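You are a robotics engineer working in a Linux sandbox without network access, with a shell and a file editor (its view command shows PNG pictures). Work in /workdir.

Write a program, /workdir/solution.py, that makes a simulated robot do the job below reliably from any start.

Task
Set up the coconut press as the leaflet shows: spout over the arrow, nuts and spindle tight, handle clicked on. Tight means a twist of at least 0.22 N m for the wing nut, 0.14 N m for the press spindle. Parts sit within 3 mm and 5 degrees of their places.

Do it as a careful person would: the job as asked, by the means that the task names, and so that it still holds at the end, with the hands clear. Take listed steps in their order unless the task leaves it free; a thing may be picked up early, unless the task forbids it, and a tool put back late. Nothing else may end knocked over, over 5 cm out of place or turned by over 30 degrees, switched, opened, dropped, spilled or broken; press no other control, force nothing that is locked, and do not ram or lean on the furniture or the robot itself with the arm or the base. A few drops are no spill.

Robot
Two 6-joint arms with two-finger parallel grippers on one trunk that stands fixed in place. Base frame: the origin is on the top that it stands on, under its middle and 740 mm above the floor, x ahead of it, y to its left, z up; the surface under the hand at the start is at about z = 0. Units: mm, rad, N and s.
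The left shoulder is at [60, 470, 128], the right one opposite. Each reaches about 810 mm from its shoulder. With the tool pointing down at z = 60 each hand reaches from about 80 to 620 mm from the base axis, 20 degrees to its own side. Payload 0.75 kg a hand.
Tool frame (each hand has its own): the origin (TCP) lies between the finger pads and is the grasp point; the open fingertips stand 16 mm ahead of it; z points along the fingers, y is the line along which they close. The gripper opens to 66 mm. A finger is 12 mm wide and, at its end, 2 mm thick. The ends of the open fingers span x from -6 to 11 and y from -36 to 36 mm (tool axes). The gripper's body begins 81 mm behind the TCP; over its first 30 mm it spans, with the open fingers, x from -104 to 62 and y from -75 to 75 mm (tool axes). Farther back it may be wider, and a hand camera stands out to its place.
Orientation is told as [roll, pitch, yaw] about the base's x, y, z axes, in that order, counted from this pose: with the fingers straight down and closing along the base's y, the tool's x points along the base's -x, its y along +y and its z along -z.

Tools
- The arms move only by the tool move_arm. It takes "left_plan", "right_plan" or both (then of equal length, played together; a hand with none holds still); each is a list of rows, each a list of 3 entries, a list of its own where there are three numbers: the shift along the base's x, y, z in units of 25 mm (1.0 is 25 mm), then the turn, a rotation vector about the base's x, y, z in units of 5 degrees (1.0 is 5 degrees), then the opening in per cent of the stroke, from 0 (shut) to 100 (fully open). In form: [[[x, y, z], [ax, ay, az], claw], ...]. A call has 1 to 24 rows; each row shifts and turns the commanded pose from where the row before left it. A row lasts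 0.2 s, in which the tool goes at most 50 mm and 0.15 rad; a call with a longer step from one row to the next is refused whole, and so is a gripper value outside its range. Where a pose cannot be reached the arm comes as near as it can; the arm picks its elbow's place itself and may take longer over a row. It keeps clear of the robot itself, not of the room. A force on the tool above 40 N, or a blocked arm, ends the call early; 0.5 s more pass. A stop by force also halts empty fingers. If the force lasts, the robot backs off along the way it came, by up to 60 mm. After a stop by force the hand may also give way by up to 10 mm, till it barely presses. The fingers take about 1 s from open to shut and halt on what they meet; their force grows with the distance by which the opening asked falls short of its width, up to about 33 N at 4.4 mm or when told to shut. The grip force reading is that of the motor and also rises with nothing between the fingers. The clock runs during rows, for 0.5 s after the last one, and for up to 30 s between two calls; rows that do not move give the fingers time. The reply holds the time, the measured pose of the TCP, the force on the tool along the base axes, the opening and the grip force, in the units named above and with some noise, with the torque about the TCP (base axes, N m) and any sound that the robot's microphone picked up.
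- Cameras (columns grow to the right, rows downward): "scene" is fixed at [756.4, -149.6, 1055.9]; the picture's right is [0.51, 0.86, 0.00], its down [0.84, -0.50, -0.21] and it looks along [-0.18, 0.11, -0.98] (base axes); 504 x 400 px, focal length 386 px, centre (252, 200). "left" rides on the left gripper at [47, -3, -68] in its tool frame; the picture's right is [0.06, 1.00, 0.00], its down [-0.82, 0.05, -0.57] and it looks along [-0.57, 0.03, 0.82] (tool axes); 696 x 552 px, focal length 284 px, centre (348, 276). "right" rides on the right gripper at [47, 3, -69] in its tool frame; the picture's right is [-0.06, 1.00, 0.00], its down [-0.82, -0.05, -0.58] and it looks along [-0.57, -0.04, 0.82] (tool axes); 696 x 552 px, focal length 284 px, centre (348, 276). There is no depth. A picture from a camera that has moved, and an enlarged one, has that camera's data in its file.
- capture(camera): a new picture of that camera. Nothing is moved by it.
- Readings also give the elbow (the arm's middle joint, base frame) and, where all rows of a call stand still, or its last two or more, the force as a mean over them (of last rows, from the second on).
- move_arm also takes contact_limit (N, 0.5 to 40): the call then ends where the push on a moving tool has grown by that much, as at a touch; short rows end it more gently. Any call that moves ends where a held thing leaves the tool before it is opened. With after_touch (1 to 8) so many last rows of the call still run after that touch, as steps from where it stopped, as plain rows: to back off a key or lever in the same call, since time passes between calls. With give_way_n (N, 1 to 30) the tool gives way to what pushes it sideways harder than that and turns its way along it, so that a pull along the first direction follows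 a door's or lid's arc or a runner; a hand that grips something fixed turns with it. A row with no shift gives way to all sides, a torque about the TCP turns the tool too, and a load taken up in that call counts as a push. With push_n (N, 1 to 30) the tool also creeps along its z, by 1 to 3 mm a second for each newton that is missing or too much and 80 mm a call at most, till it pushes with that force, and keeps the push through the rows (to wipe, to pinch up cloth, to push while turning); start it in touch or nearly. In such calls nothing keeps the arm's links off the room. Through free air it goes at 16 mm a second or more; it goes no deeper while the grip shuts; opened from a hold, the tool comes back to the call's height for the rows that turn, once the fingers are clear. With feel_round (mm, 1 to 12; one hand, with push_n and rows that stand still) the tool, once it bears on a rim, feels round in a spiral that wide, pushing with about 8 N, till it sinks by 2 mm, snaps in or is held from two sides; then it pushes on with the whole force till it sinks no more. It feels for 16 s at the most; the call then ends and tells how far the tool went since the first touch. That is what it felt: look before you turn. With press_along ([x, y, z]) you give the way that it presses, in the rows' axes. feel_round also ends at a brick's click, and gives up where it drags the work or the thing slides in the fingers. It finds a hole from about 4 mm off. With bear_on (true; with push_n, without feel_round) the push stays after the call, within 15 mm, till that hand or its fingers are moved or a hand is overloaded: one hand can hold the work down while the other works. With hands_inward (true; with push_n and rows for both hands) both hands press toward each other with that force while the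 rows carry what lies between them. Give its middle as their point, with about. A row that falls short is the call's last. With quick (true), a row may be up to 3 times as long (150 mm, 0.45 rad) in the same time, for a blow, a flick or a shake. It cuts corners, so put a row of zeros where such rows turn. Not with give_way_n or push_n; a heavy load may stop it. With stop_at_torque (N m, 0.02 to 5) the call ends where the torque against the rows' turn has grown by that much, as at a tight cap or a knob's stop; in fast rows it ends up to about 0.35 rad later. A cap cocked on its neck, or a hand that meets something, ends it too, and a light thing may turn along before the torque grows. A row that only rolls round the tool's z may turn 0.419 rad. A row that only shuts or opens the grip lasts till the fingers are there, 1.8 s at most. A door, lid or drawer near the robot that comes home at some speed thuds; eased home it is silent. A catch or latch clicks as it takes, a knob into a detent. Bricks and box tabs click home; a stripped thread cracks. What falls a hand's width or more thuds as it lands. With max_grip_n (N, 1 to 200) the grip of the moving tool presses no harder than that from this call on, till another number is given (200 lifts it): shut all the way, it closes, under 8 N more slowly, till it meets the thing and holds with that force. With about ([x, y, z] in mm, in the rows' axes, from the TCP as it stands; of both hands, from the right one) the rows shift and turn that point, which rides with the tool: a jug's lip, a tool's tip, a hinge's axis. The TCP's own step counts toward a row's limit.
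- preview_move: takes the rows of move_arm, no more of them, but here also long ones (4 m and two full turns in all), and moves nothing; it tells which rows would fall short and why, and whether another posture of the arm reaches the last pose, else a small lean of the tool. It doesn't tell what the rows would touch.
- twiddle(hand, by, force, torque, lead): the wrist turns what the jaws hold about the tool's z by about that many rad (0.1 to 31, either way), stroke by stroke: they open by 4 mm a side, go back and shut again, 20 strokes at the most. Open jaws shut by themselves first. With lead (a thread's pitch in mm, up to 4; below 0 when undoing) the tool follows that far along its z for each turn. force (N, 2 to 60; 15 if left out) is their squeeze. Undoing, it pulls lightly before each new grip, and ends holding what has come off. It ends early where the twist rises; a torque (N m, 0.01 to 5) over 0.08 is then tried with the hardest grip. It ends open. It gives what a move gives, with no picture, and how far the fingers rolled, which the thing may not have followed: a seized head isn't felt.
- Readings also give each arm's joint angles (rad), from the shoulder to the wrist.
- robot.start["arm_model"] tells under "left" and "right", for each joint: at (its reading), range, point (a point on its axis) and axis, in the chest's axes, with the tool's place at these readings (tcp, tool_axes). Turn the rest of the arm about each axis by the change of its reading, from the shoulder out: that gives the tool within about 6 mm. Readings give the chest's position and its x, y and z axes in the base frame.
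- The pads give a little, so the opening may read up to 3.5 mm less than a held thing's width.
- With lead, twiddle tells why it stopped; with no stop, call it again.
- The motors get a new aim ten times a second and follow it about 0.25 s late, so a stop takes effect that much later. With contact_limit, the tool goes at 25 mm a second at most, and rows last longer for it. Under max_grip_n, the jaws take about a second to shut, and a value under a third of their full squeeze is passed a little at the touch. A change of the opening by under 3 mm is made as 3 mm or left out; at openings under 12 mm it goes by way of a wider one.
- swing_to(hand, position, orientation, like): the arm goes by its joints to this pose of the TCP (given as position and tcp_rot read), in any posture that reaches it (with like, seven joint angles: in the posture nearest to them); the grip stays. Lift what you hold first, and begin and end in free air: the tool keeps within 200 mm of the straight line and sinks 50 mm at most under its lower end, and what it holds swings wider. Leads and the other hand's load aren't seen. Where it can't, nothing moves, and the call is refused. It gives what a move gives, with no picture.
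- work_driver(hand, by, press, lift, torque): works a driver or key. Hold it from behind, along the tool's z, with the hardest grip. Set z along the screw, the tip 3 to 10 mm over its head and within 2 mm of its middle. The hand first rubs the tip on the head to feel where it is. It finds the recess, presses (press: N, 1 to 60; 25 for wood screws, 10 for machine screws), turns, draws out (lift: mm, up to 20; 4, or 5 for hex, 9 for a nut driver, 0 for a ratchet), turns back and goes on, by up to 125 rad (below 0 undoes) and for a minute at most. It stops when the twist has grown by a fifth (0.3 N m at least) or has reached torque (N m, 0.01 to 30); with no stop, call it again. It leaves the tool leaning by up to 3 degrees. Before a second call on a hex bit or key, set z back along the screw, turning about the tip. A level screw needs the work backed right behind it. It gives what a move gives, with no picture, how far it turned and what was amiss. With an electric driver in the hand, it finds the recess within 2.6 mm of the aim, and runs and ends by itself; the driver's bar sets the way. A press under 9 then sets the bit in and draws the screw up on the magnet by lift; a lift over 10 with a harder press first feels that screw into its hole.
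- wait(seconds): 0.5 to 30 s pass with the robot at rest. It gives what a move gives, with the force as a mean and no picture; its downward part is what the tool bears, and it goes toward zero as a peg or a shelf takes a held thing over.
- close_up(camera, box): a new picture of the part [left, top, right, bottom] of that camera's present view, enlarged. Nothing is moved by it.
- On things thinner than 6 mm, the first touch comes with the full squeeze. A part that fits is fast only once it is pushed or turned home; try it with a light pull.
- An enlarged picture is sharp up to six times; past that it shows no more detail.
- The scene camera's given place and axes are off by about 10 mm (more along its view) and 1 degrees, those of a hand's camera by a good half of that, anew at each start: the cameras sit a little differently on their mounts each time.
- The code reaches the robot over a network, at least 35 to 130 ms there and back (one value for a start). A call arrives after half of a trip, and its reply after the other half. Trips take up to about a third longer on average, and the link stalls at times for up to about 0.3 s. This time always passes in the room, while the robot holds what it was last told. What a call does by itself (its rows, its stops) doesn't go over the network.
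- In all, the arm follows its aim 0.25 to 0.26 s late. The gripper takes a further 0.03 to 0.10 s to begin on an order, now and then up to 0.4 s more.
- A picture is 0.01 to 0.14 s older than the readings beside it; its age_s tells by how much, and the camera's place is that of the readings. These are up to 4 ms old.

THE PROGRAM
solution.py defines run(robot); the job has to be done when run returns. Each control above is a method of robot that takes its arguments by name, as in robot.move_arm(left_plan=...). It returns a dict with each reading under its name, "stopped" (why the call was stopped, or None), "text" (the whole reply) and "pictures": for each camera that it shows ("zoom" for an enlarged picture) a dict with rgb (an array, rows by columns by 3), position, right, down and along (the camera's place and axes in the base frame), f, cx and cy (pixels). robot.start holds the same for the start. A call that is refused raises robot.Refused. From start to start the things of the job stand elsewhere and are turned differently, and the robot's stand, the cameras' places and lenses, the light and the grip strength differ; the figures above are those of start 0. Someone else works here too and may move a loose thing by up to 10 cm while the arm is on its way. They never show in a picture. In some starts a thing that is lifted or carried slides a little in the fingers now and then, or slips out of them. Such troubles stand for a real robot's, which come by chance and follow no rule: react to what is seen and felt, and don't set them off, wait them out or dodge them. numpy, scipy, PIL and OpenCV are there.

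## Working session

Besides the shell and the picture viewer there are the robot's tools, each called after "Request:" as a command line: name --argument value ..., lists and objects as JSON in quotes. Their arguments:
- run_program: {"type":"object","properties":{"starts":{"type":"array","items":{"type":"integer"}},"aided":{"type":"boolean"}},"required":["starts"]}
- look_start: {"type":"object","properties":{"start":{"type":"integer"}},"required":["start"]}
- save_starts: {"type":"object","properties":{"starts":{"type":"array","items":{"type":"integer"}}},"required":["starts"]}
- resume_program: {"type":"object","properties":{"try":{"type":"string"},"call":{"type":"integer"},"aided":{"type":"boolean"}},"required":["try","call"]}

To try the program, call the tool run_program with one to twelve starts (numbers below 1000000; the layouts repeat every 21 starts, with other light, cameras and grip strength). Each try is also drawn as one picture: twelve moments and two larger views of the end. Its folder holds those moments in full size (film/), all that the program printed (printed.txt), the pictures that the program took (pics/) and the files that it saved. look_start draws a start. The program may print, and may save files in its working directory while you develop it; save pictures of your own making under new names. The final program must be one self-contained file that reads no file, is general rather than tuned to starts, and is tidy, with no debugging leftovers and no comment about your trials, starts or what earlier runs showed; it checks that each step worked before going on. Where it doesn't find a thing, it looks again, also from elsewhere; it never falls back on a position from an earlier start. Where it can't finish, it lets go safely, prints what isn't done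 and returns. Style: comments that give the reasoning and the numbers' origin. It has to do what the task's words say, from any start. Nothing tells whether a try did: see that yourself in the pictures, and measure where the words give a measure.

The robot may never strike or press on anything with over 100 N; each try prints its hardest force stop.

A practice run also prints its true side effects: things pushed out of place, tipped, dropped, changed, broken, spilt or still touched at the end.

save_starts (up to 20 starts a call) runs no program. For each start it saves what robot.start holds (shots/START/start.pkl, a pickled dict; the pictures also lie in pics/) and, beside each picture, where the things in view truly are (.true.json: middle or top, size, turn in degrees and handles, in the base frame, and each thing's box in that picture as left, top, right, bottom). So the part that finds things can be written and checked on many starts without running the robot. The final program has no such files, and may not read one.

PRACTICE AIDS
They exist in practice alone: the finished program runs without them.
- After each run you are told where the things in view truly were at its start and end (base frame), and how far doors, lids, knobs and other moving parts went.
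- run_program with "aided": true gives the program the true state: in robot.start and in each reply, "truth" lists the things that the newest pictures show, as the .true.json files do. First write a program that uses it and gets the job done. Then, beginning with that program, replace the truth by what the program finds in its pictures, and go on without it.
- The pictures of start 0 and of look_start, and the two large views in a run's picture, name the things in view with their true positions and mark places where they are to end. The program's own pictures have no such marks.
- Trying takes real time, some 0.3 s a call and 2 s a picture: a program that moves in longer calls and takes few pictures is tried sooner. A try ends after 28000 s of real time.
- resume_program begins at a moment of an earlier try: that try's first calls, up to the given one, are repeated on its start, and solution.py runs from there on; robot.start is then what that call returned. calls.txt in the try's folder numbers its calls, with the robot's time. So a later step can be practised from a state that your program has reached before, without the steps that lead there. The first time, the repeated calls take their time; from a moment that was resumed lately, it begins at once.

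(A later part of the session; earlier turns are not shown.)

```bash
cd /workdir && cat src/f_bench.py
```

```text
# ---------------------------------------------------------------- looking

class Bench:
    """The arms, the cameras and the things on the table."""

    def __init__(self, robot):
        self.robot, self.known = robot, Filter()
        self.left, self.right = self.arms = [Arm(robot, side, self.known) for side in ('left', 'right')]
        picture = Picture(robot.start['pictures']['scene'])
        self.scene = Camera(self.known, 'scene', None, picture.read, spread(.8, .8, 8., 14.), picture)
        half = np.pi
        self.things = [Thing(self.known, *kind) for kind in (
            ('base', base_shape(), half), ('leaflet', leaflet_shape(), 2 * half),
            ('board', slab_shape(BOARD_TOP), half), ('rack', slab_shape(RACK_TOP), half),
            ('pan', pan_shape(), 2 * half), ('basket', basket_shape(), 0, (90, 0)), ('plate', plate_shape(), 0),
            ('bundle', bundle_shape(), 0, (90, 0)), ('beam', beam_shape(), half), ('handle', handle_shape(), half),
            ('spindle', spindle_shape(), half / 2, (80, 0), (80, 45)),
            *[('wing nut', nut_shape(), half, (90, -18), (90, 18), (122, 0))] * 2)]
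        (self.base, self.leaflet, self.board, self.rack, self.pan, self.basket, self.plate, self.bundle,
         self.beam, self.handle, self.spindle, *self.nuts) = self.things

    def shoot(self, camera, points=None, margin=0.):
        """A new picture; enlarged to just show these points of the room and a margin in mm."""
        if points is None:
            data = self.robot.capture(camera=camera.name)['pictures'][camera.name]
        else:
            wide, C = camera.wide, apply(inv(camera.pose()), points)
            uv, pad = wide.project(C), margin * wide.f / np.maximum(C[:, 2:], 30)
            lo, hi = np.clip([(uv - pad).min(0), (uv + pad).max(0)], 0, wide.size)
            half = wide.size / 2 * np.clip(((hi - lo) / wide.size).max(), 1 / 6, 1)
            middle = np.clip((lo + hi) / 2, half, wide.size - half)
            box = np.round(np.r_[middle - half, middle + half]).astype(int).tolist()
            data = self.robot.close_up(camera=camera.name, box=box)['pictures']['zoom']
        picture = Picture(data)
        for arm in self.arms:
            if camera is arm.camera:  # the joints may have crept since the last move
                arm.take_pose(picture.read @ inv(camera.nominal))
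        return picture

    def matcher(self, camera, picture, thing):
        """A matcher that leaves out what the arms and the other things hide."""
        view = inv(camera.pose())
        screens = [(t.shape, view @ t.pose(), 0.) for t in self.things if t.found and t is not thing]
        for arm in self.arms:
            if camera is arm.camera:
                screens.append((finger_shape(round(arm.gap, 1)), view @ arm.pose(), -.7))
            else:
                screens += [(shape, view @ T, -4.) for shape, T in arm.solids()]
        return Matcher(picture, thing.shape, screens)

    def accept(self, camera, body, seen, information):
        # However many pixels agree, a shape is no truer than about 0.2 mm and 0.2 degrees; the bundle is lumpy.
        floor = spread(1., 1., .6, .6) if body is self.bundle else spread(.2, .2, .2, .2)
        self.known.update(body, camera, seen, np.linalg.solve(np.eye(6) + information @ floor, information))

    def observe(self, camera, picture, thing, least=.35, moved=None):
        """Looks for the thing where it is expected, and learns from it. True if it is there.

        moved: the covariance of a mishap that may have befallen it, tried where the fit is poor.
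        """
        matcher, expected = self.matcher(camera, picture, thing), inv(camera.pose()) @ thing.pose()
        # A search that is too narrow ends on the wrong edges, so it covers more than the doubt.
        doubt = 3 * self.known.doubt(thing, camera)
        found = matcher.find(expected, doubt)
        if moved is not None and found[0] < .65:
            wider = matcher.find(expected, doubt + moved)
            if wider[0] > max(found[0] + .06, least):
                found = wider
                thing.loosen(moved)
        if found[0] >= least:
            self.accept(camera, thing, *found[1:])
        return found[0] >= least

    def observe_turn(self, camera, picture, thing):
        """Tries every turn about its axis, since most edges of a pan, a nut or the spindle fit at any."""
        if thing in (self.pan, self.spindle, *self.nuts):
            matcher, seen = self.matcher(camera, picture, thing), inv(camera.pose()) @ thing.pose()
            turns = np.arange(0, thing.period, (2 if thing is self.pan else 5) * DEG)
            matches = [matcher.match(seen @ spin(2, turn))[1] for turn in turns]
            # A sum of what exceeds chance, for a mean would favour the turns that hide the spout.
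            scores = [(match - .15).sum() / (len(matches[0]) + 10) for match in matches]
            if max(scores) > scores[0] + .015:
                thing.move(spin(2, turns[np.argmax(scores)]))
                thing.loosen(spread(0, 3., 0, 0))
                self.observe(camera, picture, thing)

    def observe_fingers(self, arm, picture):
        """The fingers in their own camera's picture tell where that camera sits on the hand."""
        matcher = Matcher(picture, finger_edges(arm.gap))
        share, seen, information = matcher.find(inv(arm.camera.place), self.known.doubt(arm.tool, arm.camera))
        if share > .6:
            self.accept(arm.camera, arm.tool, seen, information)
        return share > .6

    def resting(self, thing, x, y, yaw, tilt=0., roll=0.):
        """The pose of a thing that stands or lies at this place, and the doubt that goes with it."""
        T, z, doubt = shift(x, y) @ spin(2, yaw) @ spin(0, tilt) @ spin(2, roll), 0., spread(.05, 10., 30., .1)
        if thing in (self.base, self.leaflet, self.board, self.rack):
            return T, doubt
        radius = np.abs(thing.shape.skin[:, 0]).max()
        for slab, top in ((self.board, BOARD_TOP), (self.rack, RACK_TOP), (self.base, BASE_TOP)):
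            outside = (np.abs(apply(inv(slab.pose()), (x, y, 0))) - slab.shape.bounds[1])[:2].max()
            if slab.found and outside < -6:
                z = top
            elif slab.found and outside < radius and slab is self.board:  # it may stand aslant on the edge
                z, doubt = .7 * top, spread(8., 10., 30., 2.5)
        if tilt:
            z -= apply(T, thing.shape.skin)[:, 2].min()
        elif thing.at_seat((x, y)):  # let fall, it may have stuck on the way in
            short = min(thing.seat.mouth / 2, 10)
            z, doubt = thing.seat.pose()[2, 3] + short, spread(4., 10., 30., short)
        elif thing is self.spindle and z == RACK_TOP:
            z -= SPINDLE_SUNK
        return shift(z=z) @ T, doubt

    def candidates(self, camera, picture, thing, area, turns):
        """The likeliest poses of the thing within the area (x0, x1, y0, y1), of the turns (yaw, tilt, roll).

        Gives for each the share, pose and information of its fit, and the resting pose with its doubt.
        """
        matcher, view = self.matcher(camera, picture, thing), inv(camera.pose())
        distance = norm(apply(view, (np.mean(area[:2]), np.mean(area[2:]), 0)))
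        stride, pixel = min(70., distance / 8), distance / picture.f
        cell = int(np.clip(thing.shape.radius / 25 / pixel, 2, 6))
        bare, slid = Matcher(picture, thing.shape), []
        for x in np.arange(area[0] + stride / 2, area[1] + stride / 2, stride):
            for y in np.arange(area[2] + stride / 2, area[3] + stride / 2, stride):
                for turn in turns:
                    W = self.resting(thing, x, y, *turn)[0]
                    match, T = bare.slide(view @ W, in_axes(W, spread(0, 0, 30., 0)), .7 * stride / pixel, cell)
                    slid.append((match, *(camera.pose() @ T)[:2, 3], *turn))
        found, tried = [], []
        for _, x, y, yaw, tilt, roll in sorted(slid, reverse=True):
            W, doubt = self.resting(thing, x, y, yaw, tilt, roll)
            if any(norm((W - V)[:2, 3]) < 8 and norm((W - V)[:3, :3]) < .42 for V in tried) or self.occupied(thing, W):
                continue
            tried.append(W)
            rolled = spread(2., 15., .5, .5) if tilt else 0
            near = in_axes(W, spread(.7, 0, 0, 5.) + np.minimum(doubt, spread(8., 4., 4., 10.))) + rolled
            found.append((*matcher.find(view @ W, near), W, in_axes(W, doubt) + rolled))
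            if len(tried) == 6:
                break
        return found

    def occupied(self, thing, T):
        """Whether something else is known to be where this thing would be."""
        def depth(other):
            return -other.shape.distance(apply(inv(other.pose()) @ T, thing.shape.skin)).min()

        if thing in (self.leaflet, self.board, self.rack) or thing.at_seat(T[:3, 3]):
            return False
        if self.rack.found and thing is not self.spindle and depth(self.rack) > 5:
            return True
        x, y, _ = apply(inv(self.leaflet.pose() @ LEAFLET_LEAN) @ T, thing.shape.skin.mean(0))
        if self.leaflet.found and abs(x) < 210 and y > 0:  # what seems to be behind the leaflet is drawn on it
            return True
        parts = [t for t in self.things if t.found and t not in (thing, self.leaflet, self.board, self.rack)]
        places = [part.pose() for part in parts] + thing.mimics
        return any(depth(part) > 1.2 for part in parts) or any(norm((P - T)[:3, 3]) < 15 for P in places)

    def search(self, thing, views, yaw=(0., np.pi), least=.4, fallen=False):
        """Finds a thing that is turned by yaw[0] +- yaw[1] in one of the views (camera, picture, area)."""
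        span = min(2 * yaw[1], thing.period)
        n = 1 + int(span * np.clip(thing.shape.radius / 10, 3, 12))
        kinds = [[(yaw[0] + span * ((k + .5) / n - .5), 0., 0.) for k in range(n)]]
        if fallen:
            kinds += [[np.multiply((a, *fall), DEG) for a in range(0, 360, 10)] for fall in thing.falls]
        thing.found = False
        found = [(*f, camera, picture) for camera, picture, area in views for turns in kinds
                 for f in self.candidates(camera, picture, thing, area, turns) if f[0] >= least]
        if found:
            # Most things land on their feet, so a standing pose gets a bonus.
            _, seen, information, W, doubt, camera, picture = max(found, key=lambda f: f[0] + .12 * f[3][2, 2])
            thing.put(None, W, doubt)
            self.accept(camera, thing, seen, information)
            self.observe_turn(camera, picture, thing)
            thing.found = True
        return thing.found
```

```bash
cd /workdir && cat src/h_job.py
```

```text
# ---------------------------------------------------------------- moving and finding

# Areas as (x0, x1, y0, y1): where the things are laid out for the job, and the whole table.
RIGHT, MIDDLE, LEFT = (310, 730, -510, -80), (230, 720, -200, 220), (370, 730, 90, 500)
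TABLE = (180, 740, -600, 600)


def corners(area):
    return np.array([(x, y, z) for x in area[:2] for y in area[2:] for z in (0, 60)], float)


def tiles(area, side):
    """The area in equal parts of at most that side."""
    xs, ys = (np.linspace(a, b, 1 + int(np.ceil((b - a) / side))) for a, b in (area[:2], area[2:]))
    return [(*x, *y) for x in zip(xs, xs[1:]) for y in zip(ys, ys[1:])]


class Looker(Bench):
    """Takes the cameras to where they see."""

    def other(self, arm):
        return self.right if arm is self.left else self.left

    def nearest(self, point):
        return min(self.arms, key=lambda arm: norm(point - arm.links.shoulder))

    def travel(self, arm, goal):
        for leg in Room(self, arm).route(goal):
            if np.abs(leg[-1] - arm.links.q).max() > .01:
                arm.follow(leg, 25. if arm.held else 40.)

    def parking(self, arm):
        """In front of the shoulder, where the arm hides little from the scene camera."""
        return shift(300, 500 * np.sign(arm.links.shoulder[1]), 260) @ pointing(0)

    def park(self, *arms):
        for arm in arms:
            if norm((arm.pose() - self.parking(arm))[:3, 3]) > 40:
                self.travel(arm, self.parking(arm))

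    def look(self, arm, thing, *marks, at=None, margin=12., least=.35, moved=None):
        """One picture by the hand's camera, enlarged on the thing. True if the thing was seen."""
        picture = self.shoot(arm.camera, thing.skin() if at is None else at, margin)
        seen = self.observe(arm.camera, picture, thing, least, moved)
        for mark in marks:
            self.observe(arm.camera, picture, mark, least=.5)
        return seen

    def viewpoints(self, arm, point, distance, leans=(20, 40)):
        """Poses of the tool, within reach, from which its camera sees the point just past the fingertips."""
        leans = [spin(2, a * DEG) @ spin(1, -b * DEG) @ spin(2, -a * DEG) for a in range(0, 360, 30) for b in leans]
        turns = [R @ pointing(roll * DEG) for R in [np.eye(4), *leans] for roll in range(0, 360, 45)]
        poses = [shift(*point - apply(R @ arm.camera.place, distance * unit((0, -.35, 1)))) @ R for R in turns]
        return [T for T in poses if arm.slack(arm.angles(T)) > .15]

    def go_to_any(self, arm, poses, room=25):
        """Takes the arm to the first of the poses that has room and a free way. False if there is none."""
        around = Room(self, arm)
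        for T in itertools.islice((T for T in poses if around.clearance(arm.angles(T)) > room), 6):
            try:
                around.route(T)
            except Trouble:
                continue
            self.travel(arm, T)
            return True
        return False

    def watch(self, arm, thing, marks):
        """Takes the arm to where its camera tells best how the thing stands against the marks."""
        def doubt(T):
            saved = self.known.covariance.copy(), arm.links.q
            arm.links.q = arm.angles(T)
            arm.tool.loosen(STRAY, keep=0.)
            thing.loosen(spread(2., 2., 3., 3.))
            for body in (thing, *marks):
                matcher, seen = self.matcher(arm.camera, arm.camera.wide, body), inv(arm.camera.pose()) @ body.pose()
                points, _, normal = matcher.visible(seen, 4)
                J = matcher.rates(seen, points, normal)
                self.accept(arm.camera, body, seen, J.T @ J / 4)
            total = np.trace(self.known.doubt(thing, marks[0])[3:, 3:])
            self.known.covariance, arm.links.q = saved
            return total

        room = Room(self, arm)
        poses = self.viewpoints(arm, thing.pose()[:3, 3], 220, (20, 40, 60))
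        return self.go_to_any(arm, sorted((T for T in poses if room.clearance(arm.angles(T)) > 25), key=doubt))

    def overview(self, points, distance=300., margin=0.):
        """A picture of these points from above by the nearer hand: (camera, picture), or None."""
        arm = self.nearest(points.mean(0))
        self.park(self.other(arm))
        poses = self.viewpoints(arm, points.mean(0), distance)
        if not self.go_to_any(arm, sorted(poses, key=lambda T: -(T @ arm.camera.place)[2, 3])):
            return None
        arm.grip(OPEN)  # shut fingers hide a third of the view
        return arm.camera, self.shoot(arm.camera, points, margin)

    def views(self, thing, margin):
        """Pictures of the thing, each taken only when it is asked for: from afar, then twice by hand."""
        self.park(*self.arms)
        yield self.scene, self.shoot(self.scene, thing.skin(), margin)
        yield from filter(None, (self.overview(thing.skin(), distance, margin) for distance in (300, 220)))

    def spot(self, thing, camera, picture, area):
        """Whether the thing is in the area. A shadow or a corner may mimic it, but hardly from a second side."""
        if self.search(thing, [(camera, picture, area)], least=.42, fallen=True):
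            view = self.overview(thing.skin(), 200 + thing.shape.radius, 25)
            thing.found = not view or self.observe(*view, thing, .5, spread(5., 10., 3., 3.))
            if view and thing.found:
                self.observe_turn(*view, thing)
        return thing.found

    def find(self, thing):
        """Looks for a thing round its last place, then all over the table; from afar, then with the hands."""
        last = thing.pose()
        side = np.clip(8 * thing.shape.radius, 150, 400)  # so that it is at least 60 pixels wide
        areas = [tuple(np.add.outer(last[:2, 3], (-side / 2, side / 2)).flat)]
        areas += sorted(tiles(TABLE, side), key=lambda area: norm(corners(area).mean(0) - last[:3, 3]))
        for some in (areas[:len(areas) // 4 + 1], areas[len(areas) // 4 + 1:]):
            for area in some:
                self.park(*self.arms)
                if self.spot(thing, self.scene, self.shoot(self.scene, corners(area)), area):
                    return
            for area in some:
                view = self.overview(corners(area))
                if view and self.spot(thing, *view, area):
                    return
        thing.parent, thing.place = None, last
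        raise Trouble(f'the {thing.name} was not found')

    def survey(self):
        """Finds the things with the scene camera, first where they are laid out for the job."""
        for arm in self.arms:
            arm.anchor()
            arm.follow([arm.angles(self.parking(arm))], 45.)
        shots = {area: self.shoot(self.scene, corners(area)) for area in (RIGHT, MIDDLE, LEFT)}
        for thing, shot, area in ((self.base, MIDDLE, (430, 640, -100, 180)), (self.rack, LEFT, (480, 620, 200, 410)),
                                  (self.board, RIGHT, (480, 620, -400, -190)),
                                  (self.leaflet, MIDDLE, (220, 360, -80, 130))):
            if not self.search(thing, [(self.scene, shots[shot], area)], (np.pi / 2, .4)):
                self.find(thing)
        right, middle, left = ([(self.scene, picture, area)] for area, picture in shots.items())
        x, y = self.rack.pose()[:2, 3]
        closer = [(self.scene, self.shoot(self.scene, corners(area)), area)
                  for area in tiles((x - 140, x + 140, y - 140, y + 140), 150)]
        for slab, things, views in ((self.board, (self.pan, self.basket, self.plate), right),
                                    (self.board, (self.bundle,), right + middle),
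                                    (self.rack, (self.beam, self.handle), left),
                                    (self.rack, (self.spindle, *self.nuts), closer)):
            for thing in things:
                if not self.search(thing, views):
                    thing.place = slab.pose()  # where a wider search will begin

    def calibrate(self, arm):
        """Looks at the base three times, each time from where the tool's true pose is least certain."""
        def doubt(T):
            here, arm.links.q = arm.links.q, arm.angles(T)
            total = np.trace(self.known.doubt(arm.tool, self.base)[3:, 3:])
            arm.links.q = here
            return total

        if not self.base.found:
            self.find(self.base)
        tried, seen = [], 0
        while seen < 3:
            poses = sorted(self.viewpoints(arm, apply(self.base.pose(), (0, 0, 50)), 280), key=doubt, reverse=True)
            # Before the first look the hand may be 25 mm from where it is read.
            poses = (T for T in poses if all(norm((T - U)[:3, 3]) > 40 for U in tried))
            if len(tried) > seen + 2 or not self.go_to_any(arm, poses, room=34):
                self.base.found = False
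                raise Trouble(f'the {arm.side} camera does not show the base')
            tried.append(arm.pose())
            picture = self.shoot(arm.camera)
            seen += self.observe_fingers(arm, picture) and self.observe(arm.camera, picture, self.base, least=.5)
        self.park(arm)

    def arrow_turn(self):
        """0 or a half turn: on which of the base's long sides the brass arrow shows on the green paint."""
        patch = [(x, y, BASE_TOP) for x in range(-2, 3) for y in range(-65, -59)]
        for camera, picture in self.views(self.base, 15):
            if self.observe(camera, picture, self.base):
                seen = inv(camera.pose()) @ self.base.pose()
                spots = [picture.project(apply(seen @ spin(2, turn), patch)) for turn in (0, np.pi)]
                red = [cv2.remap(picture.log, *uv.T[:, None].astype(np.float32), cv2.INTER_LINEAR)[0].mean(0)
                       @ (1, -1, 0) for uv in spots]
                if abs(red[0] - red[1]) > .3:
                    return np.pi * np.argmax(red)
        raise Trouble('the arrow on the base was not found')

    def see_spout(self):
        """Looks at the pan till the spout itself shows, for its rim and six pins fit every 60 degrees."""
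        pan = self.pan
        for camera, picture in self.views(pan, 35):
            if self.observe(camera, picture, pan):
                self.observe_turn(camera, picture, pan)
                points, match = self.matcher(camera, picture, pan).match(inv(camera.pose()) @ pan.pose())
                spout = match[points[:, 1] < -53]
                if spout.sum() > .25 * (len(spout) + 20):  # a true edge matches by about 0.7, none by about 0
                    return
        pan.found = False
        raise Trouble('the spout was not seen')


# ---------------------------------------------------------------- handling

def in_fingers(thing, twist_deg, pivot_deg, slide, across):
    """A covariance for a held thing, which pivots and slides between the pads but hardly leaves their plane."""
    A = adjoint(inv(thing.place))
    return A @ np.diag(np.square([twist_deg * DEG, pivot_deg * DEG, twist_deg * DEG, slide, across, slide])) @ A.T


class Handler(Looker):
    """Picks things up and puts them down."""

    def see_held(self, arm, eye, *marks, at=None):
        """Has the camera of the arm eye see how the held thing sits; it may have slid in the fingers."""
        thing = arm.held
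        thing.loosen(in_fingers(thing, .8, 1.2, .7, .4))
        return self.look(eye, thing, *marks, at=at, margin=20 if eye is arm else 40,
                         moved=in_fingers(thing, 5., 9., 6., 1.5))

    def check_held(self, arm, *marks, at=None):
        if arm.gap < max(arm.width - 5, SHUT) or not self.see_held(arm, arm, *marks, at=at):
            raise Trouble(f'the {arm.held.name} is not in the hand as it was')

    def approach(self, thing, arm, grasp, opening):
        """Brings the open fingers to a grasp on the thing."""
        self.park(self.other(arm))
        arm.opening = opening
        arm.grip(opening, max_grip_n=200)
        self.travel(arm, arm.raised(thing.pose() @ grasp @ shift(z=-55), 0))
        thing.loosen(in_axes(thing.pose(), spread(4. if tilt_of(thing.pose()) > DEG else .5, 6., 3., 1.)))
        # Someone may move it while the hand comes, so it gets a second look from close by.
        for back in (-25, 0):
            if not self.look(arm, thing, least=.42, moved=in_axes(thing.pose(), spread(2., 10., 8., 1.))):
                thing.found = False
                raise Trouble(f'the {thing.name} is not where it was')
            T = thing.pose() @ grasp @ shift(z=back)
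            arm.line(T)
            arm.settle(T, within=(2., 2., 1.2, 1.5))

    def take(self, thing, arm, width):
        """Grips the thing, lifts it and sees how it sits in the hand."""
        arm.grip(0, max_grip_n=HOLDS[thing.name].force)
        if not max(width - 5, SHUT) < arm.gap < width + 5:
            thing.found = False
            raise Trouble(f'the fingers missed the {thing.name}')
        thing.hand_to(arm.tool)
        thing.loosen(in_fingers(thing, 3., 3., 1.2, 1.2))
        arm.held, arm.width = thing, width
        arm.line(shift(z=lift_of(thing, thing.pose())) @ arm.pose(), 8., free=False)
        self.check_held(arm)

    def way_in(self, arm, seat):
        """The turn about its axis with which the held thing best goes into the seat, or None."""
        choices = [(0., lifted(arm.carrying(seat.pose() @ S), seat.release, seat.rise), S) for S in twins(seat.period)]
        best = Room(self, arm).best(choices, arm.gap)

    def lower(self, arm, seat):
        """Carries the held thing over its seat and lets it down into it."""
        thing, turn, watcher = arm.held, self.way_in(arm, seat), None
        if turn is None:
            raise Trouble(f'the {thing.name} cannot be brought to its place in this grip')

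        def over(z):
            return seat.pose() @ turn @ shift(z=z)

        def height():
            return seat.miss(thing)[3]

        def look():
            both = np.vstack([thing.skin(), apply(over(0), thing.shape.skin)])
            self.check_held(arm, *seat.marks, at=both)
            if watcher:
                self.see_held(arm, watcher, *seat.marks, at=both)

        def home():
            look()
            return height() < seat.release + (.8 if seat.thread else 2)

        def slide():
            """Each step mends the drift of the last. Where it meets a rim, the soft arm presses with a few N."""
            sag = arm.sag
            for z in [*(z for z in seat.mouth - np.array([-1, 2, 10, 20]) if z > seat.release + 1), seat.release - 1]:
                arm.settle(over(z), thing, seat.within, tries=4)
                if height() > z + 3:
                    break
            arm.sag = sag  # what a touch seems to tell of it is wrong
            arm.relax()
            if home():
                return True
            if seat.marks and seat.miss(thing)[2] < 1.5:
                arm.press(3, 4)
                return home()
            return False

        def feel():
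            """The spiral makes a thing creep in the fingers; only the beam, with its two studs, gets several."""
            for _ in range(4 if thing is self.beam else 1):
                before = height()
                arm.press(6 if thing is self.beam else 4, 6, feel_round=2 if thing in self.nuts else 3)
                if home():
                    return True
                if height() > before - 1:
                    break
            return False

        def drop():
            """The fingers don't fit in beside it, so it is centred where their tips clear the rim by 4 mm."""
            tips = apply(inv(thing.pose()) @ arm.pose(), finger_shape(arm.gap).skin)[:, 2].min()
            goal = seat.mouth + 4 - tips
            arm.line(arm.carrying(over(goal + 4)), 5.)
            for _ in range(4):
                look()
                if arm.settle(over(goal), thing, seat.within, tries=0):
                    break
                arm.settle(over(goal), thing, seat.within)
            return seat.miss(thing)[2] < 2 and height() > goal - 2.5

        self.travel(arm, arm.carrying(over(seat.rise)))
        look()
        arm.line(arm.carrying(over(seat.mouth + 10)), 10.)
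        for attempt in range(6):
            # The beam hides the studs from the camera of the hand that holds it.
            if seat.marks and attempt == (0 if thing is self.beam else 2):
                watcher = self.other(arm) if self.watch(self.other(arm), thing, seat.marks) else None
            arm.settle(over(seat.mouth + 6), thing, (1., seat.within[1], 1.5, 2.))
            look()
            arm.settle(over(seat.mouth + 3), thing, seat.within)
            way = 'feel' if seat.way == 'slide' and attempt in (2, 4) else seat.way
            if {'slide': slide, 'feel': feel, 'drop': drop}[way]():
                break
        else:
            raise Trouble(f'the {thing.name} does not go into its place')
        # Pan, basket and plate each have a millimetre of play, which would add up, and the handle 6 degrees.
        for _ in range(3):
            _, yaw, offset, _ = seat.miss(thing)
            if seat.marks and seat.way == 'slide' and (abs(yaw) > 2 or offset > 1.2):
                arm.settle(over(seat.release + 1), thing, (2., 1., .6, 1.), tries=3)
                look()

    def let_go(self, arm, seat=None):
        thing = arm.held
        arm.grip(arm.opening, max_grip_n=200)
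        arm.held = None
        if seat and seat.way == 'drop':
            thing.put(seat.parent, seat.place, spread(.2, 1., 3., .5))
        else:
            thing.hand_to(seat and seat.parent)
            thing.loosen(spread(2., 2., 1., 1.5))
        arm.withdraw()

    def recover(self):
        """After a mishap: puts down what a hand still holds and takes both hands away."""
        for arm in sorted(self.arms, key=lambda arm: arm.held is not None):
            thing = arm.held
            arm.anchor()
            if thing:
                arm.withdraw(shift(z=30) @ arm.pose(), pace=8., free=False)
                thing.loosen(spread(10., 10., 5., 5.))
                if arm.gap > SHUT and self.see_held(arm, arm):
                    self.set_down(arm)
                else:
                    thing.hand_to(None)
                    thing.found, arm.held = False, None
            elif norm((arm.pose() - self.parking(arm))[:3, 3]) > 40:
                arm.grip(arm.gap + 12, max_grip_n=200)
                arm.withdraw()
            self.park(arm)

    def set_down(self, arm):
        """Puts the held thing on a free place; failing that, straight down on whatever is under it."""
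        thing = arm.held
        places = free_places(self, thing, arm.pose()[:2, 3])
        for place in itertools.islice((place for place in places if self.way_in(arm, place) is not None), 2):
            try:
                self.lower(arm, place)
            except Trouble as trouble:
                print(f'Mishap: {trouble}.')
                continue
            return self.let_go(arm, place)
        for _ in range(4):  # a call goes down by 80 mm at the most
            before = arm.pose()[2, 3]
            arm.press(2, 24)
            if arm.pose()[2, 3] > before - 5:
                break
        self.let_go(arm)
        thing.found = False

    def tip_up(self, nut):
        """Takes a fallen nut by the faces of its hub and puts it down so steeply that it drops onto its foot."""
        def grasp(yaw, dip, turn, lean=0):
            """The tool on a hub at the origin, whose axis points to yaw and dip below level."""
            return spin(2, yaw) @ spin(1, dip) @ pointing(turn * DEG, lean * DEG) @ shift(-4, 0, -13)

        lying, takes = nut.pose(), []
        arm, hub = self.nearest(lying[:3, 3]), shift(*apply(lying, (0, 0, HUB_HIGH / 2)))
        for turn, lean in itertools.product((-90, 90), range(-30, 31, 10)):
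            # With all of its dip the lower finger would meet the table.
            T = hub @ grasp(np.arctan2(lying[1, 2], lying[0, 2]), (tilt_of(lying) - np.pi / 2) / 2, turn, lean)
            takes.append((abs(lean) / 10, lifted(T, 0, 20), (inv(lying) @ T, turn)))
        take = Room(self, arm, {nut: None}, alone=True).best(takes, 26)
        if not take:
            raise beyond_reach(nut)
        on_nut, turn = take[1]
        self.approach(nut, arm, on_nut, 26)
        self.take(nut, arm, HUB_HIGH)
        # It rights itself from 48 degrees on; this leaves it at 38, and the hand 10 mm over the table.
        poses = [(number / 5, place.pose() @ shift(z=18) @ grasp(yaw * DEG, -52 * DEG, turn))
                 for number, place in zip(range(12), free_places(self, nut, lying[:2, 3])) for yaw in range(0, 360, 20)]
        put = Room(self, arm).best([(cost, lifted(T, -6, 15), T) for cost, T in poses], 20)
        if not put:
            raise Trouble('there is no room to set the wing nut up')
        self.travel(arm, shift(z=15) @ put[1])
        arm.settle(put[1], within=(1.5, 5., 5., 3.))
        arm.press(2, 10)
        self.let_go(arm)
        self.find(nut)

    def bring(self, thing):
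        """Brings the thing into its seat, if need be by way of a new grip. Gives the arm that did it."""
        for _ in range(3):
            if thing in self.nuts and tilt_of(thing.pose()) > 45 * DEG:
                self.tip_up(thing)
        for _ in range(4):
            plan = plan_transfer(self, thing, thing.pose(), thing.seat)
            place, (arm, grasp, number) = (thing.seat, plan) if plan else plan_stopover(self, thing)
            thing.grasps_tried.append((arm.side, number))
            self.approach(thing, arm, grasp, HOLDS[thing.name].opening)
            self.take(thing, arm, HOLDS[thing.name].width)
            self.lower(arm, place)
            self.let_go(arm, place)
            thing.grasps_tried.pop()
            if place is thing.seat:
                return arm
            self.look(arm, thing, margin=25)
        raise Trouble(f'no grip brings the {thing.name} to its place')
```

```bash
cd /workdir && cat src/i_press.py
```

```text
# ---------------------------------------------------------------- the press

# The pitches were counted in close-ups. A wing nut looks the same after half a turn, the
# spindle's square after a quarter, so each stroke ends as the last one began.
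NUT_THREAD = Thread(1.25, .22, np.pi, 17, (17, 60 * DEG, 24))  # the fingers' edges push the wings, like a fork
SPINDLE_THREAD = Thread(3., .14, np.pi / 2, 64, (86, 0, 0))  # the pads clamp the square


class Job(Handler):
    def workplace(self):
        """Where both hands reach the press: as near to the leaflet as it goes.

        Midway between the shoulders neither hand stands upright over the spindle; 25 mm to one
        side one nearly does. The left side is better, since the rack is there.
        """
        leaflet = self.leaflet.pose()
        others = [thing for thing in self.things if thing.found and thing not in (self.base, self.leaflet)]
        places = []
        for y in range(-40, 60, 5):
            T = leaflet @ shift((y - leaflet[1, 3]) / leaflet[1, 0], -80)
            T = shift(*T[:2, 3]) @ spin(2, yaw_of(self.base.pose()) + wrap(yaw_of(T) - yaw_of(self.base.pose()), np.pi))
            room = min(apart(self.base.shape, T, thing.shape, thing.pose()) for thing in others)
            places.append((min(abs(T[1, 3] - 25), abs(T[1, 3] + 25) + 20) + 10 * max(10 - room, 0), T))
        return min(places, key=lambda place: place[0])[1]

    def post_grasp(self, arm, goal):
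        """A grasp low on the arm's post, in the base's frame, that works from here to the goal.

        A post that is dragged along the pads creeps, at worst out of the tips, so a pad should push it.
        """
        x = POST_X * np.sign(self.base.pose()[1, 0] * arm.links.shoulder[1])
        here, there = Room(self, arm), Room(self, arm, {self.base: goal})
        grasps = [((z - 45) / 30 + abs(lean - 45) / 40, shift(x, 0, z) @ pointing(yaw * DEG, lean * DEG) @ shift(-3))
                  for z in (45, 55, 65, 75, 85) for lean in (20, 30, 40, 50, 60) for yaw in range(0, 360, 15)]
        drag, choices = -unit((inv(self.base.pose()) @ goal)[:2, 3]), []
        for cost, G in grasps:
            outward = unit(G[:2, 2]) @ drag
            choices.append((cost + 2 * abs(outward) + 3 * max(outward, 0) + there.strain([goal @ G]),
                            [self.base.pose() @ G @ shift(z=z) for z in (0, -30, -60)], G))
        choices = [c for c in choices if c[0] < np.inf and there.clearance(arm.angles(goal @ c[2]), 40) > 7]
        best = here.best(choices, 40)
        if not best:
            raise Trouble(f'the {arm.side} hand cannot get at its post')
        return best[1]

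    def together(self, aims):
        """Plays one aim for each arm at the same time."""
        n = max(len(arm.dense([aim], 12.)) for arm, aim in zip(self.arms, aims))
        reply = self.robot.move_arm(**{arm.side + '_plan': arm.rows(np.linspace(arm.aim, aim, n + 1)[1:])
                                       for arm, aim in zip(self.arms, aims)})
        for arm in self.arms:
            arm.take_reply(reply)
        if reply['stopped']:
            raise Trouble(f"the arms were {reply['stopped']}")

    def slide_base(self, goal):
        """Each hand pulls at its post, the harder the farther it is behind."""
        start = self.base.pose()
        grasps = [inv(start) @ arm.pose() for arm in self.arms]
        n = 1 + int(norm((goal - start)[:3, 3]) / 15)
        pulls = [5 * unit((goal - start)[:3, 3]) for _ in self.arms]  # it slides at about 15 N in all
        for k in range(1, n + 4):
            wanted = [between(start, goal, min(k / n, 1)) @ G for G in grasps]
            self.together([arm.lead([arm.angles(T)])[0] + arm.give(pull)
                           for arm, T, pull in zip(self.arms, wanted, pulls)])
            behind = np.array([(T - arm.pose())[:3, 3] * (1, 1, 0) for arm, T in zip(self.arms, wanted)])
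            # The posts keep their distance, so an error in it must not make the arms fight.
            across = unit((wanted[0] - wanted[1])[:3, 3] * (1, 1, 0))
            behind -= np.outer((behind - behind.mean(0)) @ across, across)
            if k >= n and max(norm(behind, axis=1)) < 4:
                break
            for pull, way in zip(pulls, behind):
                pull += np.clip(.15 * way, -2, 2)
        self.together([arm.links.q + arm.sag for arm in self.arms])
        left, right = (apply(arm.pose() @ inv(G), (G[0, 3], 0, 0)) for arm, G in zip(self.arms, grasps))
        across = (left - right) * np.sign(grasps[0][0, 3])
        self.base.put(None, shift(*(left + right)[:2] / 2) @ spin(2, np.arctan2(across[1], across[0])),
                      spread(.05, 3., 5., .1))

    def fetch_base(self):
        """Slides the base to where the hands can work on it from above."""
        base = self.base
        if not base.found:
            self.find(base)
        goal = self.workplace()
        if norm((goal - base.pose())[:3, 3]) < 12:
            return
        grasps = [self.post_grasp(arm, goal) for arm in self.arms]
        try:
            for arm, G in zip(self.arms, grasps):
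                arm.grip(40)
                self.travel(arm, base.pose() @ G @ shift(z=-60))
            for arm, G in zip(self.arms, grasps):
                if not self.look(arm, base):
                    raise Trouble('the base is not where it was')
                arm.line(base.pose() @ G)
                arm.settle(base.pose() @ G, within=(2., 2., 1.5, 3.))
            for arm in self.arms:
                arm.grip(0)
                if abs(arm.gap - 14) > 3:
                    raise Trouble(f'the {arm.side} hand missed its post')
            self.slide_base(goal)
            for arm in self.arms:
                arm.grip(40)
                arm.line(arm.pose() @ shift(z=-60))
            if not any([self.look(arm, base) for arm in self.arms]):
                raise Trouble('the base is not where it was pulled to')
        except Trouble:
            base.found = False
            raise
        self.park(*self.arms)

    def upright(self, arm, thing, z, pad, stroke=0., turn=0., slack=.2):
        """The most upright tool pose with its point pad at the height z of the thing's axis.

        The fingers close at turn from the thing's x, and the wrist is rolled back for a stroke.
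        Less slack saves lean, but the straighter elbow makes the hand's height unsteady.
        """
        point = apply(thing.pose(), (0, 0, z))
        away = spin(2, np.arctan2(*(point - arm.links.shoulder)[1::-1]))
        for lean in np.arange(0, 30) * DEG:
            poses = [shift(*point) @ away @ spin(1, -lean) @ inv(away) @ S
                     @ pointing(yaw_of(thing.pose()) + np.pi / 2 + turn) @ inv(shift(*pad))
                     for S in twins(thing.period)]
            T = min(poses, key=lambda T: (arm.angles(T)[5] + stroke / 2 + .3) % (2 * np.pi))
            if arm.slack(arm.angles(T)) > slack:
                return T
        raise Trouble(f'the {arm.side} hand cannot get over the {thing.name}')

    def see_seated(self, camera, thing, doubt=spread(1., 4., .5, 1.)):
        """Sees how the thing stands against its seat; doubt: how it may have moved since the last look."""
        thing.loosen(doubt)
        picture = self.shoot(camera, thing.skin(), 25)
        self.observe_turn(camera, picture, thing)
        if not self.observe(camera, picture, thing, moved=spread(4., 15., 3., 3.)):
            thing.found = False
            raise Trouble(f'the {thing.name} is not where it was put')
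        self.observe_turn(camera, picture, thing)
        for mark in thing.seat.marks:
            self.observe(camera, picture, mark, least=.5)

    def see_in_basket(self, camera, bundle):
        """Shadows on the bundle's top mimic its outline, but the true one is darker than the wall behind it.

        That outline is the far side of its shoulder, 27 mm out and 51 mm up as measured in close-ups.
        """
        seat = bundle.seat
        picture = self.shoot(camera, apply(seat.pose(), bundle.shape.skin), 25)
        for mark in seat.marks:
            self.observe(camera, picture, mark, least=.5)
        eye = inv(seat.pose()) @ camera.pose()
        turns = np.arctan2(eye[1, 3], eye[0, 3]) + np.arange(70, 291, 2) * DEG
        outward = np.c_[np.cos(turns), np.sin(turns), 0 * turns]
        steps = np.arange(-7, 7, .25)  # it has 5 mm of play, and the basket 2
        places = np.array([(x, y, 51) for x in steps for y in steps if np.hypot(x, y) < 7])
        grey = cv2.GaussianBlur(picture.log.mean(2), (0, 0), 1.)
        rings = [picture.project(apply(inv(eye), places[:, None] + r * outward)) for r in (26.5, 27.5)]
        inside, outside = (cv2.remap(grey, uv.astype(np.float32), None, cv2.INTER_LINEAR) for uv in rings)
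        x, y, _ = places[np.clip(outside - inside, 0, .15).sum(1).argmax()]
        # Only its top shows, which tells little of its tilt and height; a flat foot settles these.
        bundle.put(seat.parent, seat.place @ shift(x, y), spread(.1, 1., .5, .3))
        if not self.observe(camera, picture, bundle, least=.3):
            bundle.found = False
            raise Trouble('the bundle does not lie in the basket')

    def centre(self, bundle):
        """The bundle bounces aside as it lands; shut fingertips on its top drag it back to the middle."""
        seat = bundle.seat
        top = shift(*apply(seat.pose(), (0, 0, BUNDLE_HIGH)))
        poses = [(abs(lean - 20) / 40, top @ pointing(yaw * DEG, lean * DEG) @ shift(-11, 0, -17.5))
                 for yaw in range(0, 360, 15) for lean in (10, 20, 30)]
        for arm in sorted(self.arms, key=lambda arm: norm((arm.pose() - top)[:3, 3])):
            best = Room(self, arm, {bundle: None}, alone=True).best([(c, lifted(T, 0, 45), T) for c, T in poses], 0)
            if best:
                break
        else:
            raise Trouble('neither hand gets into the basket')
        self.park(self.other(arm))
        self.travel(arm, shift(z=45) @ best[1])
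        for attempt in range(8):
            arm.grip(OPEN)
            self.see_in_basket(arm.camera, bundle)
            way = ((seat.pose() + self.basket.pose()) / 2 - bundle.pose())[:3, 3] * (1, 1, 0)
            if norm(way) < .8 + .12 * attempt or attempt == 7:
                return
            arm.grip(0)
            # Dragged by its middle it would tip, so the fingers come down 11 mm behind that.
            arm.drag(shift(*-way - 11 * unit(way)) @ best[1], way)
            arm.line(shift(z=45) @ arm.pose(), 8., free=False)

    def tighten(self, arm, thing, thread):
        """Turns on in small steps till the twist is there. False if it isn't within a third of a turn.

        The reading holds the wrist's friction, which wanders by up to 0.07 N m; hence 0.12 are
        added. A weak grip may be forced open before that; the bare twist then has to do.
        """
        z, turn, gap = thread.lock
        T = self.upright(arm, thing, z, (3, 0, 8), 2., turn)
        arm.line(T, 8.)
        arm.settle(T, within=(1.5, 3., 1., 1.2))
        arm.grip(gap)
        gaps, twists = [arm.gap], []
        while arm.gap > SHUT and len(twists) < 40:
            arm.roll(.05)
            gaps.append(arm.gap)
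            twists.append(arm.twist - np.median(arm.drags))
            if max(twists) > thread.tight + (.03 if arm.gap > min(gaps) + 1.5 else .12):
                arm.relax()
                return True
        return False

    def stroke(self, arm, thing, torque):
        """Grips the thing, turns it on and lets go. False if the twist grew by torque on the way."""
        seat, thread, width = thing.seat, thing.seat.thread, HOLDS[thing.name].width
        arm.grip(width - 8)
        if abs(arm.gap - width) > 4:
            thing.found = False
            raise Trouble(f'the fingers missed the {thing.name}')
        # Till the thread has taken, a light push keeps the thing on it.
        push = {'push_n': 3} if seat.miss(thing)[3] > seat.release - 1 else {}
        start = arm.links.q[5]
        free = arm.roll(thread.stroke / 2 - arm.aim[5], .25, stop_at_torque=torque, **push)
        if free and not push:
            arm.drags.append(arm.twist)
        turned = arm.links.q[5] - start
        thing.move(spin(2, -turned) @ shift(z=-thread.pitch * turned / (2 * np.pi)))
        if push:
            self.see_seated(arm.camera, thing, spread(2., 4., 1.5, 1.5))
            if not self.sits(thing):  # it would fall if it were let go
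                thing.hand_to(arm.tool)
                arm.held, arm.width, arm.opening = thing, width, width + 9
                raise Trouble(f'the {thing.name} has come off its thread')
        arm.grip(width + 9, then=arm.rolled(-thread.stroke) if free else ())
        return free

    def screw(self, thing):
        """Runs the thing down, stroke by stroke, till it binds on its seat, and tightens it."""
        def ready():
            return self.upright(arm, thing, thread.grip, (0, 0, 8), thread.stroke, slack=.08)

        seat, thread, opening = thing.seat, thing.seat.thread, HOLDS[thing.name].width + 9
        arm = self.nearest(thing.pose()[:3, 3])
        self.park(self.other(arm))
        arm.grip(opening, max_grip_n=200)
        self.travel(arm, arm.raised(ready() @ shift(z=-30), 0))
        arm.anchor()
        bound = False
        for number in range(int(seat.release / thread.pitch * 2 * np.pi / thread.stroke) + 8):
            if number % 4 == 0 or bound:
                self.see_seated(arm.camera, thing)
            low = seat.miss(thing)[3] < 2  # any higher, it is the fingers that bind
            if bound and low:
                tight = self.tighten(arm, thing, thread)
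                arm.grip(opening)
                self.see_seated(arm.camera, thing)
                if tight:
                    return arm.withdraw()
            if number == 0 or bound:
                arm.line(ready(), 8.)
            arm.settle(ready(), within=(1.5, 3., 1.2, 1.5))
            bound = not self.stroke(arm, thing, .6 * thread.tight if low else .18)
        raise Trouble(f'the {thing.name} does not come tight')

    def click(self, thing):
        """Presses the handle home with a fingertip either side of the square, till the snap is heard."""
        def fast():
            sounds = self.left.sounds, self.right.sounds
            return sum(s.count('snap') - s.count('pop') for s in sounds) > 0

        def ready():
            return self.upright(arm, thing, 20, (4, 0, 16))

        arm = self.nearest(thing.pose()[:3, 3])
        if not fast():
            self.park(self.other(arm))
            arm.grip(18)
            self.travel(arm, arm.raised(ready() @ shift(z=-21), 0))
            self.see_seated(arm.camera, thing)
            arm.line(ready(), 8.)
            arm.settle(ready(), within=(2., 3., 1., 1.5))
            for force in (20, 25, 30):  # push fits take up to 25 N
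                if not fast():
                    arm.press(force, 24)
            arm.withdraw()
        if not fast():
            raise Trouble('the handle did not click')

    def sits(self, thing):
        """Whether the thing is in its seat, with a margin on the task's 3 mm and 5 degrees.

        What is screwed or clicked on only has to stand on its thread or square, and the bundle to be
        in the basket: it is centred afterwards, and the plate's height tells that it lies flat.
        """
        seat = thing.seat
        tilt, yaw, offset, height = seat.miss(thing)
        if thing is self.bundle:
            return tilt < 15 and offset < 15 and height < 10
        if thing is self.handle:
            return tilt < 8 and abs(yaw) < 4 and offset < 3 and -4 < height < seat.release + 2.5
        if seat.thread:
            return tilt < 3.5 and offset < 2.2 and -4 < height < seat.release + 2.5
        return tilt < 3 and abs(yaw) < 3.5 and offset < 2.4 and abs(height) < 2.2

    def seated(self, thing):
        """Like sits; but a thing that is there and seems not to sit first gets a look from the best side."""
        place = thing.pose()[:3, 3]
        if thing.at_seat(place) and not self.sits(thing):
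            arm = self.nearest(place)
            self.park(self.other(arm))
            if self.watch(arm, thing, thing.seat.marks):
                self.see_seated(arm.camera, thing)
        return self.sits(thing)

    def mount(self, thing):
        if not thing.found:
            self.find(thing)
        if thing is self.pan:
            self.see_spout()
        if not self.seated(thing):
            arm = self.bring(thing)
            if thing is not self.bundle:
                self.see_seated(arm.camera, thing, spread(0, 0, 0, 0))
            if thing is self.pan:
                self.see_spout()
            if not self.seated(thing):
                raise Trouble(f'the {thing.name} does not sit right')
        thing.hand_to(thing.seat.parent)
        if thing is self.bundle:
            self.centre(thing)
        elif thing.seat.thread:
            self.screw(thing)
        elif thing is self.handle:
            self.click(thing)

    def check(self):
        """Takes the hands clear and sees that the spout and the handle, which a knock could shift, are in place."""
        for thing in (self.pan, self.handle):
            self.park(*self.arms)
            self.scene.loosen(spread(.1, .1, 2., 2.))  # the base may have crept since that camera saw it
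            self.see_seated(self.scene, thing, spread(.5, 1., .5, .5))
            if not self.seated(thing):
                raise Trouble(f'the {thing.name} has left its place')
        self.park(*self.arms)

    def seats(self, arrow):
        """Each part with its seat, as the leaflet shows it; the sizes are those of the shapes."""
        base, pan, basket, beam, spindle = self.base, self.pan, self.basket, self.beam, self.spindle
        floor = BASE_TOP + PAN_FLOOR
        studs = [shift(side * POST_X * np.sign(base.pose()[1, 0]), 0, SHOULDER_Z + BEAM_HIGH) for side in (-1, 1)]
        return [
            (pan, Seat([base], shift(z=BASE_TOP) @ spin(2, arrow), 2 * np.pi, 4.8, 150, (1., 1., .6))),
            (basket, Seat([base, pan], shift(z=floor), 0, 5.5, 148, (1., 10., .6))),
            (self.bundle, Seat([base, basket, pan], shift(z=floor), 0, 70, 148, (2., 10., .8), 37, 'drop')),
            (self.plate, Seat([base, basket, pan], shift(z=floor + BUNDLE_HIGH), 0, 15, 95, (1., 10., .5))),
            (beam, Seat([base], shift(z=SHOULDER_Z), np.pi, 27, 42, (.7, .3, .5), way='feel')),
            # A nut sinks 1.2 mm onto the stud's tip before its thread takes.
            *[(nut, Seat([base, beam], stud, 0, 9, 24, (1., 10., .7), 7.8, thread=NUT_THREAD))
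              for nut, stud in zip(self.nuts, studs)],
            (spindle, Seat([beam, base], shift(z=-18.5), 0, 42.5, 52, (1., 10., .7), 11.5, thread=SPINDLE_THREAD)),
            # The handle's catch bears it 2 mm over the collar.
            (self.handle, Seat([spindle, beam], shift(z=74), np.pi / 2, 14, 26, (1., 1.5, .7), 2))]

    def persist(self, step, *arguments):
        """Does a step, and after a mishap tries again."""
        for attempt in range(5):
            try:
                if attempt:
                    self.recover()
                return step(*arguments)
            except (Trouble, self.robot.Refused) as trouble:
                print(f'Mishap: {trouble}.')
                last = trouble
        raise Trouble(last)

    def prepare(self):
        """Finds all things, calibrates the arms, fetches the base and gives each part its seat."""
        self.persist(self.survey)
        for arm in self.arms:
            self.persist(self.calibrate, arm)
        for thing in self.things:
            if not thing.found:
                self.persist(self.find, thing)
        self.persist(self.fetch_base)
        for thing, seat in self.seats(self.persist(self.arrow_turn)):
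            thing.seat = seat

    def give_up(self):
        try:
            self.persist(self.recover)
        except Trouble:
            print('The hands could not be taken clear.')
            for arm in self.arms:
                arm.grip(OPEN)


def run(robot):
    job = Job(robot)
    left = [job.pan, job.basket, job.bundle, job.plate, job.beam, *job.nuts, job.spindle, job.handle]
    try:
        job.prepare()
        while left:
            job.persist(job.mount, left[0])
            left.pop(0)
        job.persist(job.check)
        print('The press is set up.')
    except Trouble as trouble:
        print(f"Gave up: {trouble}. Not done: {', '.join([thing.name for thing in left] + ['the last check'])}.")
        job.give_up()
```

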